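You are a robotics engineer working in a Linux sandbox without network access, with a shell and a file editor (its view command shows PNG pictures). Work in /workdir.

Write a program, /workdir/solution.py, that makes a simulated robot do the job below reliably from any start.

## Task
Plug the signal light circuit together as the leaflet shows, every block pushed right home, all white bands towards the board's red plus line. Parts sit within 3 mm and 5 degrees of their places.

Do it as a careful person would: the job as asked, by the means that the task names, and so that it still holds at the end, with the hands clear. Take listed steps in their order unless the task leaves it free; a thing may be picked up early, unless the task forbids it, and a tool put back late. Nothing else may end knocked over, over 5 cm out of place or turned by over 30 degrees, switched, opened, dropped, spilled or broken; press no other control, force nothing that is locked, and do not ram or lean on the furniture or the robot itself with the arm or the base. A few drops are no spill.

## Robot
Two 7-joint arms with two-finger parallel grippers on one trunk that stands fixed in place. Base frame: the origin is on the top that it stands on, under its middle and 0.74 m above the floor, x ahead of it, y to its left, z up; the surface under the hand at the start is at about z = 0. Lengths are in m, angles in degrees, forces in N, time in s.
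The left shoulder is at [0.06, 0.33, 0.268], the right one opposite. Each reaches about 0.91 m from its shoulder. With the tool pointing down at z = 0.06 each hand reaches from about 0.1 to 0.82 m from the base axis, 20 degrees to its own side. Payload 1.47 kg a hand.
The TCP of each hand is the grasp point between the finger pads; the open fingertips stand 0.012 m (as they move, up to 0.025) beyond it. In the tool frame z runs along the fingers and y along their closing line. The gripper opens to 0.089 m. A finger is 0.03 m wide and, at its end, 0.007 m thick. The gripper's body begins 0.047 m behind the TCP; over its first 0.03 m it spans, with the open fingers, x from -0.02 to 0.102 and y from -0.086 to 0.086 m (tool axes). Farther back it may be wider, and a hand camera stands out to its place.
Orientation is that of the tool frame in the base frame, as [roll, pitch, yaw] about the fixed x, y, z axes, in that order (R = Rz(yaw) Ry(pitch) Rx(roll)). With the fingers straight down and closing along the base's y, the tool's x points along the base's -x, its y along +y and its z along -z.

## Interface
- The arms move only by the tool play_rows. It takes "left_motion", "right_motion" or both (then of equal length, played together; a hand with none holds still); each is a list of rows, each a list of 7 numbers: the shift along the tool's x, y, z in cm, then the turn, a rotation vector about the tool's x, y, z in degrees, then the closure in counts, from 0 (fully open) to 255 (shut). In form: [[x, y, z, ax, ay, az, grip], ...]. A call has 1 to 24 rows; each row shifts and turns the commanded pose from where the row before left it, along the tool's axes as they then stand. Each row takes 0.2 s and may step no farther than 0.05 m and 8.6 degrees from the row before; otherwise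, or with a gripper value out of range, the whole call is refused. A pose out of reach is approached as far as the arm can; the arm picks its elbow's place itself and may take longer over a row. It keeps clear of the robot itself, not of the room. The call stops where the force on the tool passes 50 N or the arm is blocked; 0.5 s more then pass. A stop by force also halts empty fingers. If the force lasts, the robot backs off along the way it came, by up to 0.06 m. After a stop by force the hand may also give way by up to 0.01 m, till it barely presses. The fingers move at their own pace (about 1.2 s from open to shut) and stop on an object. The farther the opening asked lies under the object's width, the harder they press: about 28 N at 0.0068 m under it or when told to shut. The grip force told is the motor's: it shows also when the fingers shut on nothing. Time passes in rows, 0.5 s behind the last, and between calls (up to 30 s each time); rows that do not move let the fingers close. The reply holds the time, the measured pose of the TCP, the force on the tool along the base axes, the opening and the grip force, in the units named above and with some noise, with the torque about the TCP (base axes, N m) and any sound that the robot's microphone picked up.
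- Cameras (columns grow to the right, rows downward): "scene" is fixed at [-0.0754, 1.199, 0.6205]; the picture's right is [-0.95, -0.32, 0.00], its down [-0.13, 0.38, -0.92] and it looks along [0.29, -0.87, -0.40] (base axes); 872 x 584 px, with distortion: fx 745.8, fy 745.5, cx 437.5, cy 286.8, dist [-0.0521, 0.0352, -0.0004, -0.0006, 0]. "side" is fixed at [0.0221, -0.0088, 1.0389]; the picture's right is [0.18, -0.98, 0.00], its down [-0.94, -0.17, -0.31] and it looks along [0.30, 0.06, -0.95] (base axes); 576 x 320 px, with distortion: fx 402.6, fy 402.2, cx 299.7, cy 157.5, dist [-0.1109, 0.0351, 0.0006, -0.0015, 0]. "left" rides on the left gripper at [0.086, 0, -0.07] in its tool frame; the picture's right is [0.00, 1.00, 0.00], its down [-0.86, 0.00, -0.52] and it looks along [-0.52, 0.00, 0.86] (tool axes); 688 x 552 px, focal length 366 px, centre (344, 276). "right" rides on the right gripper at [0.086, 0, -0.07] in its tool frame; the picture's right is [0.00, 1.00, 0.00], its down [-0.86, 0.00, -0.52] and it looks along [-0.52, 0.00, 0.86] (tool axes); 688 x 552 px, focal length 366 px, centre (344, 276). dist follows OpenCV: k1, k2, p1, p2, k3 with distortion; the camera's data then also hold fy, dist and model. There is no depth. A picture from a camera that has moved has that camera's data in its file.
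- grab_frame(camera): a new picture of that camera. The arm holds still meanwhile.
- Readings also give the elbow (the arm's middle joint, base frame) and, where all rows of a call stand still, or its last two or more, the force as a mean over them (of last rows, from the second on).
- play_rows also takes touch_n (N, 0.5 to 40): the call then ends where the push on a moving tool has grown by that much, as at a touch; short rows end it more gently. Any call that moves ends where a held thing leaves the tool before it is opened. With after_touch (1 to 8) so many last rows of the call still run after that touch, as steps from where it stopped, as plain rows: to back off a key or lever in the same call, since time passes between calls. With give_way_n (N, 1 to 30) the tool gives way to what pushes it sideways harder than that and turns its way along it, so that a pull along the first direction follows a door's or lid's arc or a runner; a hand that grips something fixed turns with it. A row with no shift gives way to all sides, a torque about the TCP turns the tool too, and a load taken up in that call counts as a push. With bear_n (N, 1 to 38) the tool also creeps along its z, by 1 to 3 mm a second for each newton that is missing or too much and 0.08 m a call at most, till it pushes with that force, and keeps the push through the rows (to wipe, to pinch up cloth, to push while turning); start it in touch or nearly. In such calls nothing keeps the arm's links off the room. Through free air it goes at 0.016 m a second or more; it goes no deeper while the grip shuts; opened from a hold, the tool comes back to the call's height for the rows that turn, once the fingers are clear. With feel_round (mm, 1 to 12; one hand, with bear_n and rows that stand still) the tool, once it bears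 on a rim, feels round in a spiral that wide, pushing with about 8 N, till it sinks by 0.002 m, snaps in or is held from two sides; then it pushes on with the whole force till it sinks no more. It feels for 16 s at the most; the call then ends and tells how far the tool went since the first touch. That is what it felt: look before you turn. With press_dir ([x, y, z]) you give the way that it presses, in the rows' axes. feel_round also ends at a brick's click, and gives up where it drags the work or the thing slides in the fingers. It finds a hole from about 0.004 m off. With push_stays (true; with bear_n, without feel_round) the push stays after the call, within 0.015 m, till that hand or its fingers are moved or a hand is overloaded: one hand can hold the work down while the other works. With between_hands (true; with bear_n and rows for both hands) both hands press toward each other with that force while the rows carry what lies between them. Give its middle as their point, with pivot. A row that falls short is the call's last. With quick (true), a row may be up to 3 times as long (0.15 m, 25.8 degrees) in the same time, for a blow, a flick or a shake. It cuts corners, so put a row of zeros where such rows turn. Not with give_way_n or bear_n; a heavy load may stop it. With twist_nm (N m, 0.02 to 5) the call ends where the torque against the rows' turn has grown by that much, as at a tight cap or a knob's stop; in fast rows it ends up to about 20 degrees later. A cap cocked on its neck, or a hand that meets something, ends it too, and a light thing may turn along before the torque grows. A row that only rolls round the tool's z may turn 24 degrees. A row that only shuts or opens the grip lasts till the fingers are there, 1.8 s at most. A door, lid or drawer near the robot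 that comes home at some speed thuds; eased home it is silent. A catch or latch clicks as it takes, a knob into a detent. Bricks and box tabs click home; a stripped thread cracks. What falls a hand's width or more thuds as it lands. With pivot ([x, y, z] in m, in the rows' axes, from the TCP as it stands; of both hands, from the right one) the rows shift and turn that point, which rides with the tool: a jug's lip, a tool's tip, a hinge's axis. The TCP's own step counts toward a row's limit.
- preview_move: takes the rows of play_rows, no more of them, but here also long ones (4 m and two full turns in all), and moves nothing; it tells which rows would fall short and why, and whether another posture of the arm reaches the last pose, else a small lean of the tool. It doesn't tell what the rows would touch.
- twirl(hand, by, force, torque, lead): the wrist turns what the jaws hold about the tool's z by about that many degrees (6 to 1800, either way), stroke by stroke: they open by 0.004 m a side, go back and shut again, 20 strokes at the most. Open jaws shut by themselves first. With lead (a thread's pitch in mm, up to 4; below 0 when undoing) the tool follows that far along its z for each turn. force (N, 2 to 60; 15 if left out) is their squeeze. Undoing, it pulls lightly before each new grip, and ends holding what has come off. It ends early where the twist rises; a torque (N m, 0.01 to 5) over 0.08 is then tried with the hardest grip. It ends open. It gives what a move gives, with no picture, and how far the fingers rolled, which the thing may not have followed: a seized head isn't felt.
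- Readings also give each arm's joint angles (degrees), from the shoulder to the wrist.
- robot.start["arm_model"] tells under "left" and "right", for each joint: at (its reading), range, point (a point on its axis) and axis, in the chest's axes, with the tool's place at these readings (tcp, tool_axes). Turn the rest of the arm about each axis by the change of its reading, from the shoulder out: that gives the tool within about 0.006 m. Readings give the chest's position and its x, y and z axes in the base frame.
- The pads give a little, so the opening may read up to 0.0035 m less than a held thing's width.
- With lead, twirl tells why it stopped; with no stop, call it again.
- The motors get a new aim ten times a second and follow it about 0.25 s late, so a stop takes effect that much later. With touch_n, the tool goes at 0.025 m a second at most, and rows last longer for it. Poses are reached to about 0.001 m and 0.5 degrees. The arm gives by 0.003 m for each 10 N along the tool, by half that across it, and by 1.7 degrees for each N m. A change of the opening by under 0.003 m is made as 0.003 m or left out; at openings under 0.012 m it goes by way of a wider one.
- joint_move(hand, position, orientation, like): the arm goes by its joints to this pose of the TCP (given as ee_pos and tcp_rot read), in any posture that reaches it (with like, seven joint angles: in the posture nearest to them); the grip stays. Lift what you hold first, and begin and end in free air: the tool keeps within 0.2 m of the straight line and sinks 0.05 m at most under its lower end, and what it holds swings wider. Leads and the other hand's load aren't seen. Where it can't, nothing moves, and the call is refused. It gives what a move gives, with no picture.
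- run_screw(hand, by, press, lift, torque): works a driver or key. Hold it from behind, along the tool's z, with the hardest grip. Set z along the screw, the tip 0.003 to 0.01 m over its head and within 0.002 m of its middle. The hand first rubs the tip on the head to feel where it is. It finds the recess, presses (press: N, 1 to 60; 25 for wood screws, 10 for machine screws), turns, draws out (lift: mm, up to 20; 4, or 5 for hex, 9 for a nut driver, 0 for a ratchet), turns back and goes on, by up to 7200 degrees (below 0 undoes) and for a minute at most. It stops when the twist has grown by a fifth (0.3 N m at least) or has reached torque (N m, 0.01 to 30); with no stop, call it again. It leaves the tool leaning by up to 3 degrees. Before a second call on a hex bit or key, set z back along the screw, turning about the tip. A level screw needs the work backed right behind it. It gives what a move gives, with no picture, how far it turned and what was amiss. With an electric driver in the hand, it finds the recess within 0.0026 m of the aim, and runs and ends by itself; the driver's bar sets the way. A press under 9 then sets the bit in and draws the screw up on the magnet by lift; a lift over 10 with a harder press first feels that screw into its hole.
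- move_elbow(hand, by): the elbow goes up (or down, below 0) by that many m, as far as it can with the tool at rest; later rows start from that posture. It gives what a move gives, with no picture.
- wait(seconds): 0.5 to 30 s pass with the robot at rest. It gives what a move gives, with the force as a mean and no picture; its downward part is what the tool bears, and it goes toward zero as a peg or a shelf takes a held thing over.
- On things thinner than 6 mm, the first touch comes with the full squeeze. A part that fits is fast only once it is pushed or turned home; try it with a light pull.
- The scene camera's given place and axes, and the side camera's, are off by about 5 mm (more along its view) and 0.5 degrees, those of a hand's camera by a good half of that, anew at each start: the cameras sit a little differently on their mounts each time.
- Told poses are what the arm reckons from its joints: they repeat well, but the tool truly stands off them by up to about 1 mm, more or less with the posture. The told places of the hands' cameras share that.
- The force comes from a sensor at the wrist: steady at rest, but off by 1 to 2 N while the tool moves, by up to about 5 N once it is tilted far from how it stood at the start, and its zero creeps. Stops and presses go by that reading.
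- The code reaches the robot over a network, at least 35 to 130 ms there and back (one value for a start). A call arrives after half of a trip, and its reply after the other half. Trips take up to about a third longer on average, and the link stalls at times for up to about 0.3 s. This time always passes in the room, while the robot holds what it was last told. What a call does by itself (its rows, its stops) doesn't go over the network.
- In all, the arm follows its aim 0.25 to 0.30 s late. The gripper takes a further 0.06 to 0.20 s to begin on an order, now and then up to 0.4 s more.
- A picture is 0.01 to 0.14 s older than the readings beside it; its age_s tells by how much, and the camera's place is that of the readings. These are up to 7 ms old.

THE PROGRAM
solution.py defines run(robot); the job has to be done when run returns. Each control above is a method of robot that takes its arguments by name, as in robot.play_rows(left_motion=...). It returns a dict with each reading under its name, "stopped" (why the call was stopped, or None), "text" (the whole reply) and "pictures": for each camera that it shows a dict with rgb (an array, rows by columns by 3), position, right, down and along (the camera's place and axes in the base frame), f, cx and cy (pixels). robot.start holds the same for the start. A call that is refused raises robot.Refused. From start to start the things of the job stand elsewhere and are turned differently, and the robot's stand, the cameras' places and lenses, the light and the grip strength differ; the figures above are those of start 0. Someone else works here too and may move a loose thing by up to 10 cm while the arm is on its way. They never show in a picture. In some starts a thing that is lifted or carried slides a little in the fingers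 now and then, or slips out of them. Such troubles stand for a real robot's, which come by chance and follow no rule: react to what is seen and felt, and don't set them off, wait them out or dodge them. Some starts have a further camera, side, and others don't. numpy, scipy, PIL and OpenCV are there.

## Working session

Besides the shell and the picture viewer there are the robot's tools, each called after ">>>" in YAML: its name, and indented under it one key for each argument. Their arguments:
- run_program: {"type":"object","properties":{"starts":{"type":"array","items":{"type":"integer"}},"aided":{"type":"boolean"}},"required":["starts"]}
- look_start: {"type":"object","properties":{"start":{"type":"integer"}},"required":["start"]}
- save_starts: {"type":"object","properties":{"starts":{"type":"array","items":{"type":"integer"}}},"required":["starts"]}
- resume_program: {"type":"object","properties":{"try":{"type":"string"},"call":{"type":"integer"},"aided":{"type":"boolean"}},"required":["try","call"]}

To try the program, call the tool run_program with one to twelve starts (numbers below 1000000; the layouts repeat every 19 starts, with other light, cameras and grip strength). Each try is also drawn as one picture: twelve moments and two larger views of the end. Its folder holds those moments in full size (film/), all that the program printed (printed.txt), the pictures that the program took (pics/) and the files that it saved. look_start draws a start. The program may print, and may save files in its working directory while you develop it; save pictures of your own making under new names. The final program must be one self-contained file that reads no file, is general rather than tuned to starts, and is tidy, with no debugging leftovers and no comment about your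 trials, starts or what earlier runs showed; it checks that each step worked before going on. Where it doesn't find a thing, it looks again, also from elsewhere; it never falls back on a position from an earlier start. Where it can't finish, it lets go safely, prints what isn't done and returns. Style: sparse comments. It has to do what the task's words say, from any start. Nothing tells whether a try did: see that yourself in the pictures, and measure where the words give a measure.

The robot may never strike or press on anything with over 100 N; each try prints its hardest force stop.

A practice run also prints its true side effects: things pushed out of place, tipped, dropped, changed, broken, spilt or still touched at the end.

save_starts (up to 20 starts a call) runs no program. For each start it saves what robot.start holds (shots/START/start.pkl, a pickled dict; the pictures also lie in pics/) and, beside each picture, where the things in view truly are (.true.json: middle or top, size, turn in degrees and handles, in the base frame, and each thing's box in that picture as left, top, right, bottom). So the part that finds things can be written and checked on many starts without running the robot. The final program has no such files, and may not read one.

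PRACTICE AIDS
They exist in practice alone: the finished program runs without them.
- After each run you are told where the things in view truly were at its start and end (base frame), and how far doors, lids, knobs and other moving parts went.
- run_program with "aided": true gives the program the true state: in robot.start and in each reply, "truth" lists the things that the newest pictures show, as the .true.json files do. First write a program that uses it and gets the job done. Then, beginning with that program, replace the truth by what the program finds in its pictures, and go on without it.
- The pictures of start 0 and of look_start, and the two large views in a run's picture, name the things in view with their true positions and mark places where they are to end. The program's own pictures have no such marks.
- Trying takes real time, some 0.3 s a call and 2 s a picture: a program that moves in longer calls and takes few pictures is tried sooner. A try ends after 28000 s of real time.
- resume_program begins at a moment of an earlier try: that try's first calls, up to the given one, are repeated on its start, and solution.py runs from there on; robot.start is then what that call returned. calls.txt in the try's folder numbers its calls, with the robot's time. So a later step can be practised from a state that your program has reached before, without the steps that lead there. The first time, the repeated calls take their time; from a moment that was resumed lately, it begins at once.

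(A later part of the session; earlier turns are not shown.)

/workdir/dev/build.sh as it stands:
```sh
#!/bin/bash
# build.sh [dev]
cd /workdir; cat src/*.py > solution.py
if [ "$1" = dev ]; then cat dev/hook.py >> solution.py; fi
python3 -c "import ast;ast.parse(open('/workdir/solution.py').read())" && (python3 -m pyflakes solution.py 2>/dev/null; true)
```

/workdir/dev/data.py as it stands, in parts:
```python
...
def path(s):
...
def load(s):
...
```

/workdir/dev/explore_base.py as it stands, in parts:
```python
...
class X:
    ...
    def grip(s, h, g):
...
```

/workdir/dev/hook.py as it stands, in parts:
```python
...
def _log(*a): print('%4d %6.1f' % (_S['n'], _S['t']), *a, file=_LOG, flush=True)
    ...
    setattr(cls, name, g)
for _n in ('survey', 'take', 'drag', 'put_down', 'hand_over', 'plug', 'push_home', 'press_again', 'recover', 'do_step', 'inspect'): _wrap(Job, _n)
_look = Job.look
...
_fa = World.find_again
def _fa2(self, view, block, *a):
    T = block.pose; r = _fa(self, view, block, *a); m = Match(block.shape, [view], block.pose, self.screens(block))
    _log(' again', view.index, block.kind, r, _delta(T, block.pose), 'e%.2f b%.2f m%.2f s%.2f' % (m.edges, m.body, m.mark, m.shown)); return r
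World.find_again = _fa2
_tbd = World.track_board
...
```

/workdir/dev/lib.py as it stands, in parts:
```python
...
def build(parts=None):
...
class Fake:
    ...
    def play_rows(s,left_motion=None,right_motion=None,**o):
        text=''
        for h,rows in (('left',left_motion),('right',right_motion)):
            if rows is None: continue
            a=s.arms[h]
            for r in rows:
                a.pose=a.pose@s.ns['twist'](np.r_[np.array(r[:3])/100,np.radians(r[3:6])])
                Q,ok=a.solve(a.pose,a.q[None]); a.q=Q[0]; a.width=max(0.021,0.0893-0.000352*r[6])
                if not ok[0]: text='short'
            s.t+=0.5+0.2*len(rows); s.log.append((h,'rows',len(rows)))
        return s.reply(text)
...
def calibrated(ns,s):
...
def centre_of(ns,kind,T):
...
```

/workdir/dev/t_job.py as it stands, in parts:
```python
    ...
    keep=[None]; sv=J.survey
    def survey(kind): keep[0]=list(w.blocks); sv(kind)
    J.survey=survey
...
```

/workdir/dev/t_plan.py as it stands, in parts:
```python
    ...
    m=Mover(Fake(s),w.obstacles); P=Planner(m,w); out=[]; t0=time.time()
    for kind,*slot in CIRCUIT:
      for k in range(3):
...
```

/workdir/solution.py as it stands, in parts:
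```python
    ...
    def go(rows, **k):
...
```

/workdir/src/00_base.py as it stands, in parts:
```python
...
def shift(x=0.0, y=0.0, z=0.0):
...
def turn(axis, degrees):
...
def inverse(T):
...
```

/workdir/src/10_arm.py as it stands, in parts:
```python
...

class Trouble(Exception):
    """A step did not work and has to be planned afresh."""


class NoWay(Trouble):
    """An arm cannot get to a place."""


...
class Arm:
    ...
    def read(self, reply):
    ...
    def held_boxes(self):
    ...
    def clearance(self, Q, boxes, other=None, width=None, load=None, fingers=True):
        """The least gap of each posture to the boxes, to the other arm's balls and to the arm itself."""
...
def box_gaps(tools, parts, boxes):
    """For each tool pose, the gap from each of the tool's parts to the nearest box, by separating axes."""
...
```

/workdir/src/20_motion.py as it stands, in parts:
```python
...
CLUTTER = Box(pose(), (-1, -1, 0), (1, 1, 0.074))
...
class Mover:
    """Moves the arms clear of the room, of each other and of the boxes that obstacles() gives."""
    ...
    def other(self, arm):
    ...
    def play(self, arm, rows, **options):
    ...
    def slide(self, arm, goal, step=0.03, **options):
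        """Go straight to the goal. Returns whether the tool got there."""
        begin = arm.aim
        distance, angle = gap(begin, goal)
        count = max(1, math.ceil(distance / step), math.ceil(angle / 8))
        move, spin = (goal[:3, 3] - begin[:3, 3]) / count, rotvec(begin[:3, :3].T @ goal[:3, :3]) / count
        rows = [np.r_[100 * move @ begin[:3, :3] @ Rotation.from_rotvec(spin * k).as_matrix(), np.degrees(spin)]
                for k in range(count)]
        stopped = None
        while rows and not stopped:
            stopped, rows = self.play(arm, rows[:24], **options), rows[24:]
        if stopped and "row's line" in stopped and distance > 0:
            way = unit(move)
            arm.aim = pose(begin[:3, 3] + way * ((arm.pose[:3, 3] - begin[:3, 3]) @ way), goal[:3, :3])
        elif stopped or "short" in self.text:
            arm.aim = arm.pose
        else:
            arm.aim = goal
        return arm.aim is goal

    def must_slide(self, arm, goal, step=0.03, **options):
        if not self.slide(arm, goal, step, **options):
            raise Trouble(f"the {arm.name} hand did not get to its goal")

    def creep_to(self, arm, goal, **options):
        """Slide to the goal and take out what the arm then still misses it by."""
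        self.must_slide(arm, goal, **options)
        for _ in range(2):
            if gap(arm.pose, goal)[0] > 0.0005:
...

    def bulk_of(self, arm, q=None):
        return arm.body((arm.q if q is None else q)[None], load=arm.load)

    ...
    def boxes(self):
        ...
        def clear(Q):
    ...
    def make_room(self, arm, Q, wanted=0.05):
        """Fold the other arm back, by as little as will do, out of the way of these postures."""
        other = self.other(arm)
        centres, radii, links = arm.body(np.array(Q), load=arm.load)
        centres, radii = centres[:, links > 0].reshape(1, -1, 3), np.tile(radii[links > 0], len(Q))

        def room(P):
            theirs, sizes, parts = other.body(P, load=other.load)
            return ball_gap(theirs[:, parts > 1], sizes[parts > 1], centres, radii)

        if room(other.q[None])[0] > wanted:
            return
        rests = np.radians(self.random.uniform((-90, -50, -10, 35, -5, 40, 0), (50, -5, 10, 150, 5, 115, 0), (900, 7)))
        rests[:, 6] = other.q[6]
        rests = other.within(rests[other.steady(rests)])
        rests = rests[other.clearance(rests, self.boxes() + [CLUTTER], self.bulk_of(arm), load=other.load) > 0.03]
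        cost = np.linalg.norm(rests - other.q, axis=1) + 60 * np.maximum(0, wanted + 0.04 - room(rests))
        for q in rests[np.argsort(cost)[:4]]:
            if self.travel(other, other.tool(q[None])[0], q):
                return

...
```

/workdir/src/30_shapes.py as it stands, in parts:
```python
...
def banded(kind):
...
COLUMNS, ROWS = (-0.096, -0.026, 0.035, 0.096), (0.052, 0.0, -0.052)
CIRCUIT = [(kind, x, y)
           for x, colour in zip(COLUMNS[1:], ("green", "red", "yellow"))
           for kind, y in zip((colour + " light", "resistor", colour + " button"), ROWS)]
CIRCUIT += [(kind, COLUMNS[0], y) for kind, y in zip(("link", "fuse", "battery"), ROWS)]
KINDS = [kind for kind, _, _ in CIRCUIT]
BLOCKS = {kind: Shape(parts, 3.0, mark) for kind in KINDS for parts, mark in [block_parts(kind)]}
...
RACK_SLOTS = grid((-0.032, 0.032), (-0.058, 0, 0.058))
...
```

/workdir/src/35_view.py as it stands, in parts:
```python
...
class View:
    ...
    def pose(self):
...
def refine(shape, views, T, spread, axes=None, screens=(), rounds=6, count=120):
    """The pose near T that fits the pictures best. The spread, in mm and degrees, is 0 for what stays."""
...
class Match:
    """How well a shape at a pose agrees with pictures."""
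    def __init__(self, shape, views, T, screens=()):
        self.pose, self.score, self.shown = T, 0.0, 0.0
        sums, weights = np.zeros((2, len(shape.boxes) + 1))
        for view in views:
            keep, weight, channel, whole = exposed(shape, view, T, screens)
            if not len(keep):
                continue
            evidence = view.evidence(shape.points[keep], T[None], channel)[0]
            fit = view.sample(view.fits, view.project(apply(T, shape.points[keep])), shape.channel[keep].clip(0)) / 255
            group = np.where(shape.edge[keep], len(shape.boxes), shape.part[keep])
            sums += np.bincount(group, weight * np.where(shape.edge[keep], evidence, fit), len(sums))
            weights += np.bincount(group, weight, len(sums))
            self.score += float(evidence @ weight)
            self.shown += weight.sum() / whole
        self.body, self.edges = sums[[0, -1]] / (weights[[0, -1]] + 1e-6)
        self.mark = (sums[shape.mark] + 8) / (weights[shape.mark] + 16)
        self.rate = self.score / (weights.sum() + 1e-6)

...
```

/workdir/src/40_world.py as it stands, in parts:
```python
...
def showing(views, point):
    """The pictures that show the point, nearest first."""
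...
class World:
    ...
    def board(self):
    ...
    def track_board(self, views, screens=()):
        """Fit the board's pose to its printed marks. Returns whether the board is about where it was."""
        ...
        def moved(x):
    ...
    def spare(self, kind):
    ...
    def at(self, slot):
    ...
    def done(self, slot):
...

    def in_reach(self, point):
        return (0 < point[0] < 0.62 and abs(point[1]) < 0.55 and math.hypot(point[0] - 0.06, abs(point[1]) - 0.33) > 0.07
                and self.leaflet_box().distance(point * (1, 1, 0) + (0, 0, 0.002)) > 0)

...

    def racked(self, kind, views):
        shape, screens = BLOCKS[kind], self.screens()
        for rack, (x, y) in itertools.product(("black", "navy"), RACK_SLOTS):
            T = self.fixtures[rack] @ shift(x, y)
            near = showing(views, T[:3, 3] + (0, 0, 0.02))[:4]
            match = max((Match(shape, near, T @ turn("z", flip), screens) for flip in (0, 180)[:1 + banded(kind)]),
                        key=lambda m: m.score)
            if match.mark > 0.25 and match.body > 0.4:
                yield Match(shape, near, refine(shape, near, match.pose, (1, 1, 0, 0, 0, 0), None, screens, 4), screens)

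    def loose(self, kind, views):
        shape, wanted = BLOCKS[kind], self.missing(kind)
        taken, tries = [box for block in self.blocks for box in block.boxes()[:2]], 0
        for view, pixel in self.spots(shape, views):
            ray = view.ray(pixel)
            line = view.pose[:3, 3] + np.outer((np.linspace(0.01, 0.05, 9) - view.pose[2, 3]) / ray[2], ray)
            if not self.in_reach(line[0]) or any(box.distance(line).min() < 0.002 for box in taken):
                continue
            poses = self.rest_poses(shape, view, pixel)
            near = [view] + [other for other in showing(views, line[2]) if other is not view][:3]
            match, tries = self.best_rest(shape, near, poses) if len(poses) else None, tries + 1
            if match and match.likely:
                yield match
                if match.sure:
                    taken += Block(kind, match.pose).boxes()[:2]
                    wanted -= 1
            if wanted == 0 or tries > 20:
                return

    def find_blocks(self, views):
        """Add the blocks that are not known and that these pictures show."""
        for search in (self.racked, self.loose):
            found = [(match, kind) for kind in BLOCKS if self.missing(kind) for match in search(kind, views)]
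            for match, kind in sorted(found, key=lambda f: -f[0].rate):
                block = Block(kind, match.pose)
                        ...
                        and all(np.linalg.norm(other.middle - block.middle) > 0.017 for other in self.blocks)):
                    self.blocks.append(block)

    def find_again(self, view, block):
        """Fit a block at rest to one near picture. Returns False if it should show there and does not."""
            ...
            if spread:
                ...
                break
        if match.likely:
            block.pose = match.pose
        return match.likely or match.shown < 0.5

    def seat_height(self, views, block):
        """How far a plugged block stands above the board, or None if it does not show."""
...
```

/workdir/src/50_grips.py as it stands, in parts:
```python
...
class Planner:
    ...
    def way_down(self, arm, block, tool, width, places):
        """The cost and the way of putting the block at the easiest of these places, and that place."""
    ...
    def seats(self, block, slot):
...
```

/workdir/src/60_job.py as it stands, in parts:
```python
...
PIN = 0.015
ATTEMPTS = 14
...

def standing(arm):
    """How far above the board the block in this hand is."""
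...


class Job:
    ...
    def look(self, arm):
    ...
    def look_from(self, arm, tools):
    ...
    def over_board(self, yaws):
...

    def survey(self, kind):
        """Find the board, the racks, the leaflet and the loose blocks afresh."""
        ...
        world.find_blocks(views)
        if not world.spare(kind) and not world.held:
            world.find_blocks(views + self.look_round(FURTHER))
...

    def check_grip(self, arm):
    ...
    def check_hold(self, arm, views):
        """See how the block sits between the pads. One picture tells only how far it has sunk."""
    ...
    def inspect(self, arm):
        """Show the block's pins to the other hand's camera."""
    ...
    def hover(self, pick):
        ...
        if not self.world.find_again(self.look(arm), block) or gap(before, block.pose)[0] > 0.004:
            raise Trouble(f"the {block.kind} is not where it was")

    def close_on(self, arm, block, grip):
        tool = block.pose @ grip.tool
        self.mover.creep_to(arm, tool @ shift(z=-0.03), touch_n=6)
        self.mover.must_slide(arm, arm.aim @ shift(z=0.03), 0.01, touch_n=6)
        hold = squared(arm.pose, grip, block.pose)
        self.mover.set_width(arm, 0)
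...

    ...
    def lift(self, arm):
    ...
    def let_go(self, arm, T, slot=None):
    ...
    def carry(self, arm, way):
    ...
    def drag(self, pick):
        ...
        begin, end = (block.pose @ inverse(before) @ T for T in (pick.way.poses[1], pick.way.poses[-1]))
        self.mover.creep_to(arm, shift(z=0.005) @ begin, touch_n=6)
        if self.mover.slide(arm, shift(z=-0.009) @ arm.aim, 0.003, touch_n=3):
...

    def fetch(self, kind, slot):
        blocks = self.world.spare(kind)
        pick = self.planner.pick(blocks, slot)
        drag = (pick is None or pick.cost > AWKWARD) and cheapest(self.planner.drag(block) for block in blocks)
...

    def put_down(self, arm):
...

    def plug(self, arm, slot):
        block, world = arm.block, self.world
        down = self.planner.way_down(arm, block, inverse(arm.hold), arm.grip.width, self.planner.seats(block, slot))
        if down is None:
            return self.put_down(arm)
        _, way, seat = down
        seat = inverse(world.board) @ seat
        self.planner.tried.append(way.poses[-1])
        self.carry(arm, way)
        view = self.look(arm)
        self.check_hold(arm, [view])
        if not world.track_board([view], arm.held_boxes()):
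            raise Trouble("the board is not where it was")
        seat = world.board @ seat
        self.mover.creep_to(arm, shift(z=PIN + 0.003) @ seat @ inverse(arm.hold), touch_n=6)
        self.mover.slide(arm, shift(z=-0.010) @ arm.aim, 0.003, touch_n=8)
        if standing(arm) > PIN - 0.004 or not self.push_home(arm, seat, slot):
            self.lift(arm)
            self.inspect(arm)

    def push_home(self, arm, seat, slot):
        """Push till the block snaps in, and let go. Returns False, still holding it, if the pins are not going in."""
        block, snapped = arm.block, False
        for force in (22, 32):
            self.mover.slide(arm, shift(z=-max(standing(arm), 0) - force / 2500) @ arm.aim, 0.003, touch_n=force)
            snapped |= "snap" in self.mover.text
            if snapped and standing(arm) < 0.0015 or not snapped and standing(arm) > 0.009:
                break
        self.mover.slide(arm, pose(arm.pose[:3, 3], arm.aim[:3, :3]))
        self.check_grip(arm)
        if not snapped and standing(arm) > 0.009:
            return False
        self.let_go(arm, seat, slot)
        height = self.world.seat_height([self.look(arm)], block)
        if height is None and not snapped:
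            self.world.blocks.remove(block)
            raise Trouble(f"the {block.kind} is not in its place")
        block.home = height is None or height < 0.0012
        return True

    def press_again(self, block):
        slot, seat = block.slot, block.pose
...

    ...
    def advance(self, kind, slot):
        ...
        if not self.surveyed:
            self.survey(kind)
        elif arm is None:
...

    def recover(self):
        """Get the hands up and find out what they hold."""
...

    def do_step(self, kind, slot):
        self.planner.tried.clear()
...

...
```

```bash
cd /workdir && python3 - <<'EOF'
p='src/10_arm.py'; s=open(p).read()
s=s.replace('''class Trouble(Exception):
    """A step did not work and has to be planned afresh."""


class NoWay(Trouble):
    """An arm cannot get to a place."""
''','''class Trouble(Exception):
    """A step did not work, and things may no longer be where they were."""


class NoWay(Trouble):
    """A step cannot go on as planned, but nothing has been disturbed."""
''')
open(p,'w').write(s)

p='src/20_motion.py'; s=open(p).read()
old=s[s.index('    def must_slide('):s.index('    def bulk_of(')]
s=s.replace(old,'''    def must_slide(self, arm, goal, step=0.03, **options):
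        if self.slide(arm, goal, step, **options):
            return
        if "short by" in self.text:
            raise NoWay(f"the {arm.name} hand's goal is out of reach")
        raise Trouble(f"the {arm.name} hand met something")

''')
s=s.replace('elif stopped or "short" in self.text:','elif stopped or "short by" in self.text:')
s=s.replace('''        rests = rests[other.clearance(rests, self.boxes() + [CLUTTER], self.bulk_of(arm), load=other.load) > 0.03]
''','''        boxes = self.boxes() + [CLUTTER.moved(shift(z=0.08))]
        rests = rests[other.clearance(rests, boxes, self.bulk_of(arm), load=other.load) > 0.03]
''')
open(p,'w').write(s)

p='src/35_view.py'; s=open(p).read()
s=s.replace('''        self.body, self.edges = sums[[0, -1]] / (weights[[0, -1]] + 1e-6)
        self.mark = (sums[shape.mark] + 8) / (weights[shape.mark] + 16)
''','''        self.edges = sums[-1] / (weights[-1] + 1e-6)
        self.body, self.mark = (sums[[0, shape.mark]] + 8) / (weights[[0, shape.mark]] + 16)
''')
open(p,'w').write(s)

p='src/40_world.py'; s=open(p).read()
old=s[s.index('    def racked('):s.index('    def loose(')]
s=s.replace(old,'''    def standing(self, kind, views):
        """Matches for such a block in the racks and in its own places on the board."""
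        shape, screens = BLOCKS[kind], self.screens()
        places = [self.fixtures[rack] @ shift(x, y) for rack in ("black", "navy") for x, y in RACK_SLOTS]
        for T in places + [self.board @ shift(*slot) for wanted, slot in CIRCUIT if wanted == kind]:
            near = showing(views, T[:3, 3] + (0, 0, 0.02))[:4]
            match = max((Match(shape, near, T @ turn("z", flip), screens) for flip in (0, 180)[:1 + banded(kind)]),
                        key=lambda m: m.score)
            if match.mark > 0.25 and match.body > 0.4:
                yield Match(shape, near, refine(shape, near, match.pose, (1, 1, 0, 0, 0, 0), None, screens, 4), screens)

    def slot_of(self, block):
        """The place in the circuit that the block stands in, if any."""
        for kind, slot in CIRCUIT:
            distance, angle = gap(self.board @ shift(*slot), block.pose)
            if kind == block.kind and distance < 0.003 and (angle < 5 or angle > 175 and not banded(kind)):
                return slot
        return None

''')
s=s.replace('for search in (self.racked, self.loose):','for search in (self.standing, self.loose):')
s=s.replace('''                    self.blocks.append(block)

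    def find_again''','''                    block.slot = self.slot_of(block)
                    self.blocks.append(block)

    def find_again''')
s=s.replace('''        if match.likely:
            block.pose = match.pose
        return''','''        if match.likely:
            turned = Match(shape, [view], match.pose @ turn("z", 180), screens)
            block.pose = (turned if banded(block.kind) and turned.rate > match.rate + 0.02 else match).pose
        return''')
s=s.replace('''    def in_reach(self, point):''','''    def in_the_way(self, slot):
        room = Box(self.board @ shift(*slot), (-0.024, -0.02, 0), (0.024, 0.02, 0.06))
        return [block for block in self.blocks
                if not block.slot and box_gaps(block.pose[None], block.shape.boxes, [room]).min() < 0]

    def in_reach(self, point):''')
open(p,'w').write(s)

p='src/30_shapes.py'; s=open(p).read()
s=s.replace('CIRCUIT = [(kind, x, y)\n','CIRCUIT = [(kind, (x, y))\n').replace('[(kind, COLUMNS[0], y) for','[(kind, (COLUMNS[0], y)) for').replace('[kind for kind, _, _ in CIRCUIT]','[kind for kind, _ in CIRCUIT]')
open(p,'w').write(s)

p='src/60_job.py'; s=open(p).read()
s=s.replace('def standing(arm):','def height_of(arm):').replace('standing(arm)','height_of(arm)')
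s=s.replace('    def survey(self, kind):','    def survey(self, kind, slot):').replace('self.survey(kind)','self.survey(kind, slot)')
s=s.replace('if not world.spare(kind) and not world.held:','if not (world.spare(kind) or world.held or world.at(slot)):')
s=s.replace('''            raise Trouble(f"the {block.kind} is not where it was")
''','''            raise Trouble(f"the {block.kind} is not where it was")
        if gap(before, block.pose)[1] > 12:
            raise NoWay(f"the {block.kind} is turned another way")
''')
s=s.replace('''        self.mover.creep_to(arm, tool @ shift(z=-0.03), touch_n=6)
        self.mover.must_slide(arm, arm.aim @ shift(z=0.03), 0.01, touch_n=6)
''','''        self.mover.must_slide(arm, tool @ shift(z=-0.03), touch_n=6)
        self.mover.must_slide(arm, tool, 0.01, touch_n=6)
''')
s=s.replace('self.mover.creep_to(arm, shift(z=0.005) @ begin, touch_n=6)','self.mover.must_slide(arm, shift(z=0.005) @ begin, touch_n=6)')
s=s.replace('        blocks = self.world.spare(kind)\n','        blocks = self.world.in_the_way(slot) or self.world.spare(kind)\n')
old=s[s.index('    def plug(self, arm, slot):'):s.index('    def press_again(')]
s=s.replace(old,'''    def plug(self, arm, slot):
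        block, world = arm.block, self.world
        down = self.planner.way_down(arm, block, inverse(arm.hold), arm.grip.width, self.planner.seats(block, slot))
        if down is None or world.in_the_way(slot):
            return self.put_down(arm)
        _, way, seat = down
        seat = inverse(world.board) @ seat
        self.planner.tried.append(way.poses[-1])
        self.carry(arm, way)
        view = self.look(arm)
        self.check_hold(arm, [view])
        if not world.track_board([view], arm.held_boxes()):
            raise Trouble("the board is not where it was")
        seat = world.board @ seat
        arrived = self.mover.slide(arm, shift(z=PIN + 0.006) @ seat @ inverse(arm.hold), touch_n=6)
        if not arrived and height_of(arm) > PIN + 0.012:
            raise Trouble(f"the {block.kind} met something above the board")
        if not self.push_home(arm, seat, slot):
            self.lift(arm)
            self.inspect(arm)

    def push(self, arm, force):
        """Push the block straight down with this force, then ease off. Returns whether it snapped in."""
        loaded = self.mover.slide(arm, shift(z=-max(height_of(arm), 0) - 0.016) @ arm.aim, 0.003, touch_n=force)
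        snapped = "snap" in self.mover.text
        if loaded:
            self.mover.slide(arm, pose(arm.pose[:3, 3], arm.aim[:3, :3]))
        self.check_grip(arm)
        return snapped

    def push_home(self, arm, seat, slot):
        """Push till the block snaps in, and let go. Returns False, still holding it, if the pins find no holes."""
        block, snapped = arm.block, self.push(arm, 22)
        if not snapped and height_of(arm) > 0.009:
            self.mover.play(arm, np.zeros((2, 6)), bear_n=20, feel_round=5, press_dir=(-arm.aim[2, :3]).tolist())
            arm.aim, snapped = arm.pose, "snap" in self.mover.text
            if not snapped and height_of(arm) > 0.009:
                return False
        if not snapped or height_of(arm) > 0.003:
            snapped |= self.push(arm, 32)
        self.let_go(arm, seat, slot)
        height = self.world.seat_height([self.look(arm)], block)
        if height is None and not snapped:
            self.world.blocks.remove(block)
            raise Trouble(f"the {block.kind} is not in its place")
        block.home = height is None or height < (0.003 if snapped else 0.0015)
        return True

''')
old=s[s.index('    def do_step(self, kind, slot):'):]
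s=s.replace(old,'''    def attempt(self, action, *arguments):
        try:
            action(*arguments)
        except Trouble as trouble:
            print(f"Starting afresh: {trouble}.")
            self.surveyed &= isinstance(trouble, NoWay)
            self.recover()

    def do_step(self, kind, slot):
        self.planner.tried.clear()
        for _ in range(ATTEMPTS):
            if not self.world.done(slot):
                self.attempt(self.advance, kind, slot)
        return self.world.done(slot)

    def check_board(self):
        """See that every block stands right home in its place."""
        world = self.world
        arm = self.mover.arms["left" if world.board[1, 3] > 0 else "right"]
        views = self.look_from(arm, self.over_board((180, 60, -60)))
        if not world.track_board(views):
            self.surveyed = False
            raise Trouble("the board is not where it was")
        for block in world.blocks:
            height = world.seat_height(views, block)
            block.home = height is not None and height < 0.002

    def left_to_do(self):
        return [kind for kind, slot in CIRCUIT if not self.world.done(slot)]

    def run(self):
        for arm in self.arms:
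            x, _, z = arm.aim[:3, 3]
            self.mover.slide(arm, shift(min(-0.03, 0.33 - x), 0, min(-0.01, 0.25 - z)) @ arm.aim, 0.04)
        for _ in range(2):
            if not all(self.do_step(kind, slot) for kind, slot in CIRCUIT):
                break
            self.attempt(self.check_board)
            if not self.left_to_do():
                break
        for arm in self.arms * 2:
            if arm.block:
                self.attempt(self.put_down, arm)
        print(f"Not done: {', '.join(self.left_to_do())}." if self.left_to_do() else "The circuit is complete.")


def run(robot):
    Job(robot).run()
''')
open(p,'w').write(s)
EOF
sed -i 's/for kind,\*slot in CIRCUIT/for kind,slot in CIRCUIT/' dev/t_*.py
python3 - <<'EOF'
p='/workdir/dev/t_job.py'; s=open(p).read()
s=s.replace("def survey(kind): keep[0]=list(w.blocks); sv(kind)","def survey(*a): keep[0]=list(w.blocks); sv(*a)").replace("text='short'","text='short by'")
open(p,'w').write(s)
p='/workdir/dev/lib.py'; s=open(p).read()
s=s.replace("text='short'","text='short by'"); open(p,'w').write(s)
p='/workdir/dev/hook.py'; s=open(p).read()
s=s.replace("'do_step', 'inspect')","'inspect', 'check_board')")
s=s.replace("""    T = block.pose; r = _fa(self, view, block, *a); m = Match(block.shape, [view], block.pose, self.screens(block))
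""","""    T = block.pose; r = _fa(self, view, block, *a); m = Match(block.shape, [view], block.pose, self.screens(block))
    if banded(block.kind): _log(' flip', block.kind, '%.3f' % (m.rate - Match(block.shape, [view], block.pose @ turn('z', 180), self.screens(block)).rate))
""")
s+='''_sl = Mover.slide
def _sl2(self, arm, goal, *a, **k):
    r = _sl(self, arm, goal, *a, **k)
    if r: _log('  err', arm.name, (1000 * (arm.pose - goal)[:3, 3]).round(1), 'ang %.2f' % gap(arm.pose, goal)[1], 'tilt %.0f' % math.degrees(math.acos(min(1, -goal[2, 2]))))
    return r
Mover.slide = _sl2
'''
open(p,'w').write(s)
EOF
cat > dev/show.sh <<'EOF'
#!/bin/bash
# brief digest of runs
for d in "$@"; do for f in /workdir/runs/$d*/log.txt; do echo "== $f"; 
grep 'TROUBLE\|REFUSED\|END\|inspect\|put_down\|press_again\|survey\|drag \|feel_round\|out of reach\|Error\|stops so far: . | stop\|thud\|left the\|home.*False\|again.*False' $f | sed 's/the commanded pose.*//' | cut -c1-${W:-210};
awk '/  joint/{for(i=1;i<=NF;i++) if($i=="off" && $(i+1)>16) print}' $f | cut -c1-120
echo -n "flip:"; grep ' flip ' $f | awk '{printf " %s",$NF}'; echo; echo -n "home z:"; grep ' home ' $f | grep -o 'z-\?[0-9.]*' | tr -d z | tr '\n' ' '; echo; done; done
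EOF
chmod +x dev/show.sh; (OMP_NUM_THREADS=1 python3 dev/t_job.py 3 7 4 > /tmp/a.txt 2>&1 & OMP_NUM_THREADS=1 python3 dev/t_job.py 8 18 1 > /tmp/b.txt 2>&1; wait; cat /tmp/a.txt /tmp/b.txt)
```

```text
The circuit is complete.
3 sim 413 real 13 calls 230 joint 74
The circuit is complete.
7 sim 380 real 12 calls 209 joint 69
The circuit is complete.
4 sim 505 real 15 calls 280 joint 96
The circuit is complete.
8 sim 463 real 25 calls 260 joint 90
The circuit is complete.
18 sim 428 real 12 calls 233 joint 76
The circuit is complete.
1 sim 454 real 10 calls 247 joint 84
```

```bash
cd /workdir && cat dev/find_all.sh dev/t_find.py
```

```text
export OMP_NUM_THREADS=1 OPENBLAS_NUM_THREADS=1; (python dev/t_find.py /tmp/c1.pkl 0 1 2 3 4 5 6 7 8 9 & python dev/t_find.py /tmp/c2.pkl 10 11 12 13 14 15 16 17 18; wait); python dev/t_cand2.py
import sys,time; sys.path.insert(0,'/workdir/dev')
from data import *
from lib import *
np.set_printoptions(linewidth=200,precision=1,suppress=True)
ns=build(); globals().update(ns)
rows=[]
for s in map(int,sys.argv[2:]):
    d,w,arms,vs=calibrated(ns,s); t0=time.time()
    w.find_blocks(vs[:8])
    for b in w.blocks:
        kind=b.kind; m=b.match
        ts=[t for t in d['truth'] if t['name']==kind+' block']
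        c=centre_of(ns,kind,m.pose); e=[np.linalg.norm(c-t['centre'])*1000 for t in ts]; t=ts[int(np.argmin(e))]
        yaw=(np.degrees(np.arctan2(m.pose[1,0],m.pose[0,0]))-t['yaw']+180)%360-180
        if not banded(kind): yaw=(yaw+90)%180-90
        rows.append(dict(s=s,kind=kind,e=min(e),ti=int(np.argmin(e)),tilt=t['tilt'],mt=np.degrees(np.arccos(np.clip(m.pose[2,2],-1,1))),c=c,racked=b.racked,yaw=yaw,**m.__dict__))
    print(s,'%.1fs'%(time.time()-t0),end='; ')
pickle.dump(rows,open(sys.argv[1],'wb'))
```

```bash
cd /workdir && cat > dev/t_find.py <<'EOF'
import sys,time; sys.path.insert(0,'/workdir/dev')
from data import *
from lib import *
np.set_printoptions(linewidth=200,precision=1,suppress=True)
ns=build(); globals().update(ns)
for s in map(int,sys.argv[1:]):
    d,w,arms,vs=calibrated(ns,s); t0=time.time()
    seats=[]
    for kind,slot in CIRCUIT:
        T=w.board@shift(*slot); near=showing(vs[:8],T[:3,3]+(0,0,0.02))[:4]; sc=w.screens()
        m=Match(BLOCKS[kind],near,refine(BLOCKS[kind],near,T,(1,1,0,0,0,0),None,sc,4),sc)
        if kind=='fuse' or m.edges>0.15 and m.body>0.2: seats.append('%s e%.2f b%.2f m%.2f'%(kind,m.edges,m.body,m.mark))
    w.find_blocks(vs[:8]); old=pickle.load(open(f'/workdir/dev/blocks{s}.pkl','rb')); bad=[]; worst=0
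    for b in w.blocks:
        ts=[t for t in d['truth'] if t['name']==b.kind+' block']
        c=centre_of(ns,b.kind,b.pose); e=min(np.linalg.norm(c-t['centre'])*1000 for t in ts); worst=max(worst,e)
        g=min((gap(T,b.pose) for k,T,r in old if k==b.kind),key=lambda g:g[0])
        if e>3.5 or b.slot or banded(b.kind) and g[1]>10: bad.append((b.kind,round(e,1),b.slot,round(g[1])))
    print(s,len(w.blocks),'worst %.1f'%worst,bad,seats,'%.1fs'%(time.time()-t0),flush=True)
EOF
cat > dev/find_all.sh <<'EOF'
export OMP_NUM_THREADS=1 OPENBLAS_NUM_THREADS=1; cd /workdir; python3 dev/t_find.py 0 1 2 3 4 5 6 7 8 9 >/tmp/a.txt 2>&1 & python3 dev/t_find.py 10 11 12 13 14 15 16 17 18 > /tmp/b.txt 2>&1; wait; cat /tmp/a.txt /tmp/b.txt
EOF
bash dev/find_all.sh
```

```text
0 12 worst 1.2 [] ['fuse e0.06 b0.95 m0.95'] 4.3s
1 12 worst 1.1 [] ['fuse e0.08 b0.96 m0.96'] 3.0s
2 12 worst 0.9 [] ['fuse e0.08 b0.97 m0.97'] 2.9s
3 12 worst 1.0 [] ['fuse e0.03 b0.98 m0.98'] 3.6s
4 12 worst 1.0 [] ['fuse e0.11 b0.97 m0.97'] 4.2s
5 12 worst 1.0 [] ['fuse e0.18 b0.94 m0.94'] 3.8s
6 12 worst 1.5 [] ['fuse e0.03 b0.96 m0.96'] 3.3s
7 12 worst 1.5 [] ['fuse e-0.00 b0.97 m0.97'] 2.8s
8 12 worst 1.1 [] ['fuse e0.07 b0.96 m0.96'] 3.0s
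9 12 worst 1.7 [] ['fuse e0.02 b0.96 m0.96'] 4.5s
10 12 worst 1.1 [] ['fuse e0.05 b0.96 m0.96'] 3.2s
11 12 worst 1.1 [] ['fuse e0.05 b0.94 m0.94'] 3.1s
12 12 worst 0.8 [] ['fuse e0.05 b0.97 m0.97'] 3.9s
13 12 worst 1.3 [] ['fuse e0.11 b0.96 m0.96'] 3.2s
14 12 worst 1.2 [] ['fuse e0.11 b0.95 m0.95'] 3.6s
15 12 worst 0.7 [] ['fuse e0.03 b0.95 m0.95'] 2.7s
16 12 worst 1.3 [] ['fuse e-0.05 b0.95 m0.95'] 3.2s
17 12 worst 1.0 [] ['fuse e0.06 b0.95 m0.95'] 4.0s
18 12 worst 0.9 [] ['fuse e0.09 b0.96 m0.96'] 2.9s
```

```bash
cd /workdir && python3 - <<'EOF'
p='src/40_world.py'; s=open(p).read()
s=s.replace('''                yield Match(shape, near, refine(shape, near, match.pose, (1, 1, 0, 0, 0, 0), None, screens, 4), screens)
''','''                match = Match(shape, near, refine(shape, near, match.pose, (1, 1, 0, 0, 0, 0), None, screens, 4), screens)
                if match.sure or T[2, 3] < BOARD_TOP - MM:
                    yield match
''')
open(p,'w').write(s)
EOF
dev/build.sh dev
```

```text
(no output)
```

>>> run_program:
  starts: [3,7,4,8]
  aided: true

```text
start 3: the program ran to its end; ended at 563 s after 364 calls; force stops 0; side effects: none; picture: runs/018_start3/film.png
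truly, at the start (base frame, m): plug-in board middle [0.335, -0.03, 0.014], turned -90.0 degrees; battery block middle [0.228, -0.282, 0.01], turned 94.0 degrees; fuse block middle [0.351, 0.248, 0.029], turned -95.0 degrees; link block middle [0.34, -0.293, 0.029], turned -89.0 degrees; green button block middle [0.165, 0.267, 0.011], turned 39.0 degrees; resistor block middle [0.404, 0.179, 0.029], turned -95.0 degrees; green light block middle [0.396, -0.228, 0.033], turned -89.0 degrees; red button block middle [0.398, -0.292, 0.029], turned -89.0 degrees; resistor block middle [0.147, -0.221, 0.011], turned 94.0 degrees; red light block middle [0.22, 0.171, 0.011], turned 105.0 degrees; yellow button block middle [0.338, -0.229, 0.029], turned -89.0 degrees; resistor block middle [0.346, 0.184, 0.029], turned -95.0 degrees; yellow light block middle [0.409, 0.243, 0.033], turned 85.0 degrees; blue block rack middle [0.339, -0.261, 0.011], turned -89.0 degrees; signal circuit leaflet middle [0.598, -0.046, 0.133], turned -90.0 degrees; black block rack middle [0.349, 0.216, 0.011], turned -95.0 degrees
truly, at the end (base frame, m): plug-in board middle [0.335, -0.03, 0.014], turned -90.0 degrees; battery block middle [0.283, 0.066, 0.053], turned -90.0 degrees; fuse block middle [0.335, 0.066, 0.035], turned -90.0 degrees; link block middle [0.387, 0.066, 0.035], turned -90.0 degrees; green button block middle [0.283, -0.004, 0.035], turned -90.0 degrees; resistor block middle [0.335, -0.065, 0.035], turned -90.0 degrees; green light block middle [0.387, -0.004, 0.039], turned -90.0 degrees; red button block middle [0.283, -0.065, 0.035], turned -90.0 degrees; resistor block middle [0.336, -0.126, 0.035], turned 90.0 degrees; red light block middle [0.387,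 -0.065, 0.039], turned -90.0 degrees; yellow button block middle [0.283, -0.126, 0.035], turned -90.0 degrees; resistor block middle [0.335, -0.004, 0.035], turned -90.0 degrees; yellow light block middle [0.387, -0.126, 0.039], turned -90.0 degrees; black block rack middle [0.349, 0.216, 0.011], turned -95.0 degrees; signal circuit leaflet middle [0.598, -0.046, 0.133], turned -90.0 degrees; blue block rack middle [0.339, -0.261, 0.011], turned -89.0 degrees
The circuit is complete.

start 7: the program ran to its end; ended at 618 s after 372 calls; force stops 0; side effects: none; picture: runs/018_start7/film.png
truly, at the start (base frame, m): plug-in board middle [0.285, -0.03, 0.014], turned -90.0 degrees; battery block middle [0.227, -0.307, 0.047], turned -90.0 degrees; fuse block middle [0.257, 0.281, 0.029], turned -90.0 degrees; link block middle [0.285, -0.307, 0.029], turned -90.0 degrees; green button block middle [0.227, 0.247, 0.029], turned -90.0 degrees; resistor block middle [0.343, 0.183, 0.029], turned -90.0 degrees; green light block middle [0.343, -0.243, 0.033], turned -90.0 degrees; red button block middle [0.343, -0.307, 0.029], turned -90.0 degrees; resistor block middle [0.17, -0.323, 0.011], turned 92.0 degrees; red light block middle [0.16, 0.143, 0.011], turned 30.0 degrees; yellow button block middle [0.285, -0.243, 0.029], turned -90.0 degrees; resistor block middle [0.285, 0.183, 0.029], turned -90.0 degrees; yellow light block middle [0.343, 0.247, 0.033], turned 90.0 degrees; black block rack middle [0.285, 0.215, 0.011], turned -90.0 degrees; blue block rack middle [0.285, -0.275, 0.011], turned -90.0 degrees; signal circuit leaflet middle [0.543, -0.076, 0.133], turned -96.0 degrees
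truly, at the end (base frame, m): plug-in board middle [0.285, -0.029, 0.014], turned -90.0 degrees; battery block middle [0.232, 0.067, 0.053], turned -90.0 degrees; fuse block middle [0.285, 0.067, 0.035], turned -90.0 degrees; link block middle [0.337, 0.067, 0.035], turned -90.0 degrees; green button block middle [0.233, -0.003, 0.035], turned -90.0 degrees; resistor block middle [0.285, -0.064, 0.035], turned -90.0 degrees; green light block middle [0.337, -0.003, 0.039], turned -90.0 degrees; red button block middle [0.233, -0.064, 0.035], turned -90.0 degrees; resistor block middle [0.285, -0.125, 0.035], turned 90.0 degrees; red light block middle [0.337, -0.064, 0.039], turned -90.0 degrees; yellow button block middle [0.233, -0.125, 0.035], turned -90.0 degrees; resistor block middle [0.285, -0.003, 0.035], turned -90.0 degrees; yellow light block middle [0.337, -0.125, 0.039], turned -90.0 degrees; signal circuit leaflet middle [0.543, -0.076, 0.133], turned -96.0 degrees; blue block rack middle [0.285, -0.275, 0.011], turned -90.0 degrees; black block rack middle [0.285, 0.214, 0.011], turned -90.0 degrees
Starting afresh: the battery is not where it was.
The circuit is complete.

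start 4: the program ran to its end; ended at 960 s after 589 calls; force stops 0; side effects: none; picture: runs/018_start4/film.png
truly, at the start (base frame, m): plug-in board middle [0.335, 0.02, 0.014], turned -90.0 degrees; battery block middle [0.187, -0.28, 0.01], turned 59.0 degrees; fuse block middle [0.297, 0.383, 0.011], turned 8.0 degrees; link block middle [0.335, -0.257, 0.029], turned -90.0 degrees; green button block middle [0.158, 0.317, 0.011], turned -110.0 degrees; resistor block middle [0.393, 0.233, 0.029], turned -90.0 degrees; green light block middle [0.465, -0.207, 0.011], turned -167.0 degrees; red button block middle [0.361, -0.313, 0.011], turned -167.0 degrees; resistor block middle [0.152, -0.156, 0.011], turned 162.0 degrees; red light block middle [0.222, 0.256, 0.011], turned 101.0 degrees; yellow button block middle [0.335, -0.193, 0.029], turned -90.0 degrees; resistor block middle [0.335, 0.233, 0.029], turned -90.0 degrees; yellow light block middle [0.393, 0.297, 0.033], turned 90.0 degrees; blue block rack middle [0.335, -0.225, 0.011], turned -90.0 degrees; signal circuit leaflet middle [0.583, 0.057, 0.133], turned -86.0 degrees; black block rack middle [0.335, 0.265, 0.011], turned -90.0 degrees
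truly, at the end (base frame, m): plug-in board middle [0.335, 0.02, 0.014], turned -90.0 degrees; battery block middle [0.283, 0.116, 0.053], turned -90.0 degrees; fuse block middle [0.335, 0.116, 0.035], turned 90.0 degrees; link block middle [0.387, 0.116, 0.035], turned -90.0 degrees; green button block middle [0.283, 0.046, 0.035], turned 90.0 degrees; resistor block middle [0.335, 0.046, 0.035], turned -90.0 degrees; green light block middle [0.387, 0.046, 0.039], turned -90.0 degrees; red button block middle [0.283, -0.015, 0.035], turned 90.0 degrees; resistor block middle [0.335, -0.076, 0.035], turned 90.0 degrees; red light block middle [0.387, -0.015, 0.039], turned -90.0 degrees; yellow button block middle [0.283, -0.076, 0.035], turned -90.0 degrees; resistor block middle [0.335, -0.015, 0.035], turned -90.0 degrees; yellow light block middle [0.387, -0.076, 0.039], turned -90.0 degrees; signal circuit leaflet middle [0.583, 0.057, 0.133], turned -86.0 degrees; blue block rack middle [0.335, -0.225, 0.011], turned -90.0 degrees; black block rack middle [0.335, 0.265, 0.011], turned -90.0 degrees
Starting afresh: the right arm was stopped on its way.
Starting afresh: the green button is not where it was.
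The circuit is complete.

start 8: the program ran to its end; ended at 743 s after 456 calls; force stops 0; side effects: none; picture: runs/018_start8/film.png
truly, at the start (base frame, m): plug-in board middle [0.247, 0.001, 0.014], turned 15.0 degrees; battery block middle [0.185, -0.348, 0.01], turned 133.0 degrees; fuse block middle [0.285, 0.252, 0.029], turned -92.0 degrees; link block middle [0.285, -0.307, 0.029], turned -90.0 degrees; green button block middle [0.227, 0.254, 0.029], turned -92.0 degrees; resistor block middle [0.341, 0.186, 0.029], turned -92.0 degrees; green light block middle [0.395, -0.242, 0.011], turned 86.0 degrees; red button block middle [0.343, -0.307, 0.029], turned -90.0 degrees; resistor block middle [0.163, -0.237, 0.011], turned 88.0 degrees; red light block middle [0.142, 0.192, 0.011], turned -159.0 degrees; yellow button block middle [0.315, -0.187, 0.011], turned 99.0 degrees; resistor block middle [0.283, 0.188, 0.029], turned -92.0 degrees; yellow light block middle [0.343, 0.25, 0.033], turned 88.0 degrees; signal circuit leaflet middle [0.547, -0.029, 0.133], turned -85.0 degrees; black block rack middle [0.284, 0.22, 0.011], turned -92.0 degrees; blue block rack middle [0.285, -0.275, 0.011], turned -90.0 degrees
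truly, at the end (base frame, m): plug-in board middle [0.247, 0.001, 0.014], turned 15.0 degrees; battery block middle [0.167, -0.073, 0.053], turned 15.0 degrees; fuse block middle [0.154, -0.023, 0.035], turned -165.0 degrees; link block middle [0.141, 0.027, 0.035], turned 15.0 degrees; green button block middle [0.235, -0.056, 0.035], turned -165.0 degrees; resistor block middle [0.281, 0.01, 0.035], turned -165.0 degrees; green light block middle [0.209, 0.044, 0.039], turned 15.0 degrees; red button block middle [0.294, -0.04, 0.035], turned 15.0 degrees; resistor block middle [0.34, 0.026, 0.035], turned -165.0 degrees; red light block middle [0.268, 0.06, 0.039], turned 15.0 degrees; yellow button block middle [0.353, -0.025, 0.035], turned -165.0 degrees; resistor block middle [0.222, -0.005, 0.035], turned -165.0 degrees; yellow light block middle [0.327, 0.076, 0.039], turned 15.0 degrees; black block rack middle [0.284, 0.22, 0.011], turned -92.0 degrees; signal circuit leaflet middle [0.547, -0.029, 0.133], turned -85.0 degrees; blue block rack middle [0.285, -0.275, 0.011], turned -90.0 degrees
Starting afresh: the left hand did not get hold of the resistor.
Starting afresh: the left hand's goal is out of reach.
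The circuit is complete.
```

```bash
cd /workdir; dev/show.sh 018
```

```text
== /workdir/runs/018_start3/log.txt
   2    2.4 survey green light 
  82  120.1 drag right green button None c0.7 at [0.1683 0.2687 0.0105]
 306  469.5 drag left battery None c0.2 at [ 0.2291 -0.2968  0.0105]
 364  562.6 END real 1203
flip: 0.285 0.117 0.284 0.136 0.134 0.171
home z:-0.2 -1.3 -0.8 0.9 -0.7 -2.3 -0.3 -2.0 -2.3 -0.4 -1.6 -1.4 -0.4 -1.7 -1.7 -0.7 -1.8 -0.7 -0.5 -0.2 -2.1 -1.1 -0.7 -1.2 
== /workdir/runs/018_start4/log.txt
   2    2.4 survey green light 
  78  125.7   joint right [0.387 0.046 0.142] [ 49  11   0 119  -1  50  50] off 31.0 0.0 stopped (right hand): the held thing left the tool; 
  78  125.7 TROUBLE plug the right arm was stopped on its way
  79  126.8 survey green light 
 161  263.7 drag left green button None c1.0 at [0.1561 0.3126 0.0105]
 165  270.9  again 37 green button False [ 0. -0.  0. -0.  0.  0.] e0.42 b0.34 m0.69 s1.00
 165  270.9 TROUBLE drag the green button is not where it was
 166  272.2 survey green button 
 193  301.6 drag left green button None c1.0 at [0.1562 0.3125 0.0105]
 238  386.8 drag right red light None c0.2 at [0.2219 0.2568 0.0105]
 304  496.2 drag right red button None c0.2 at [ 0.358  -0.3108  0.0105]
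 339  548.8 put_down left
 344  560.8 survey red button 
 533  860.1 drag left battery None c1.0 at [ 0.1788 -0.2934  0.0105]
 589  959.8 END real 1744
  43   60.9   joint right [0.317 0.02  0.145] [ 54   0   0 132   0  48  54] off 19.0 0.0889 
  46   65.5   joint right [0.347 0.002 0.145] [ 49   1   0 131   0  49 -71] off 17.0 0.0889 
  78  125.7   joint right [0.387 0.046 0.142] [ 49  11   0 119  -1  50  50] off 31.0 0.0 stopped (right hand): the held 
 587  958.7   joint left [0.345 0.003 0.145] [-16  -1  65 132   1  48 168] off 33.0 0.0461 
flip: 0.115 0.098 0.176 0.176 0.112 0.272 0.146 0.141 0.177
home z:-0.9 -2.0 -1.6 1.6 -1.2 0.7 -0.4 -1.1 -2.3 -2.0 -0.6 -1.6 -0.5 -1.0 -1.2 -0.4 -1.2 -0.9 -1.1 -0.4 -0.9 -0.7 0.5 -0.7 
== /workdir/runs/018_start7/log.txt
   2    2.3 survey green light 
  99  157.3   rows right 2 [0. 0. 0. 0. 0. 0.] 255 {'bear_n': 20, 'feel_round': 5, 'press_dir': [-0.0017433106472101645, 3.555345186801564e-20, 0.999998480432839]} -> [0.227, -0.0033, 0.0569] [0.3, 0.4, 0.8] 0.
 137  221.1 press_again red light
 203  330.4 drag right resistor None c1.0 at [ 0.1706 -0.3174  0.0105]
 312  518.7  again 59 battery False [0. 0. 0. 0. 0. 0.] e0.41 b0.50 m0.89 s1.00
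 312  518.7 TROUBLE take the battery is not where it was
 313  520.1 survey battery 
 372  617.6 END real 1241
flip: 0.288 0.113 0.372 0.292 0.154 0.237
home z:-0.3 -1.7 -1.9 3.6 -1.0 -0.7 -2.5 -0.9 -1.6 -1.8 -0.3 -1.3 -1.6 -0.6 -1.7 -1.8 -0.4 -1.8 -1.7 -0.9 -0.6 -1.0 -0.9 -0.5 -0.7 
== /workdir/runs/018_start8/log.txt
   2    2.6 survey green light 
  47   59.2 drag right green light None c0.3 at [ 0.3949 -0.2407  0.0105]
 216  343.9 drag left resistor None c0.6 at [ 0.1634 -0.2326  0.0105]
 238  384.1 TROUBLE take the left hand did not get hold of the resistor
 240  389.8 survey resistor 
 281  447.9 REFUSED joint_move it found no way there; nothing moved
 399  652.6   rows left 8 [ -2.92  -0.   -10.9    0.     0.     0.  ] 255 {} -> [0.1885, -0.3443, 0.0422] [-0.2, -0.1, -0.8] 0.0792 left hand out of reach, approached as far as the arm can: row 2 (row 2: the ar
 401  654.5   rows left 9 [-2.33 -0.   -8.65  0.    0.    0.  ] 255 {'touch_n': 25} -> [0.1883, -0.3442, 0.0419] [-0.2, -0.2, -0.7] 0.0792 left hand out of reach, approached as far as the arm can: row 1 (row 1:
 401  654.5 put_down left
 456  743.3 END real 1430
flip: 0.145 0.179 0.111 0.104 0.271 0.166 0.211 0.180
home z:1.7 -0.7 0.2 0.9 -0.3 -1.3 -1.4 -1.2 -2.0 -1.2 -0.0 -1.1 -0.9 -1.5 -1.4 -0.8 -1.4 -1.8 -0.5 -0.3 -0.8 -1.1 -1.2 -1.4 
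```

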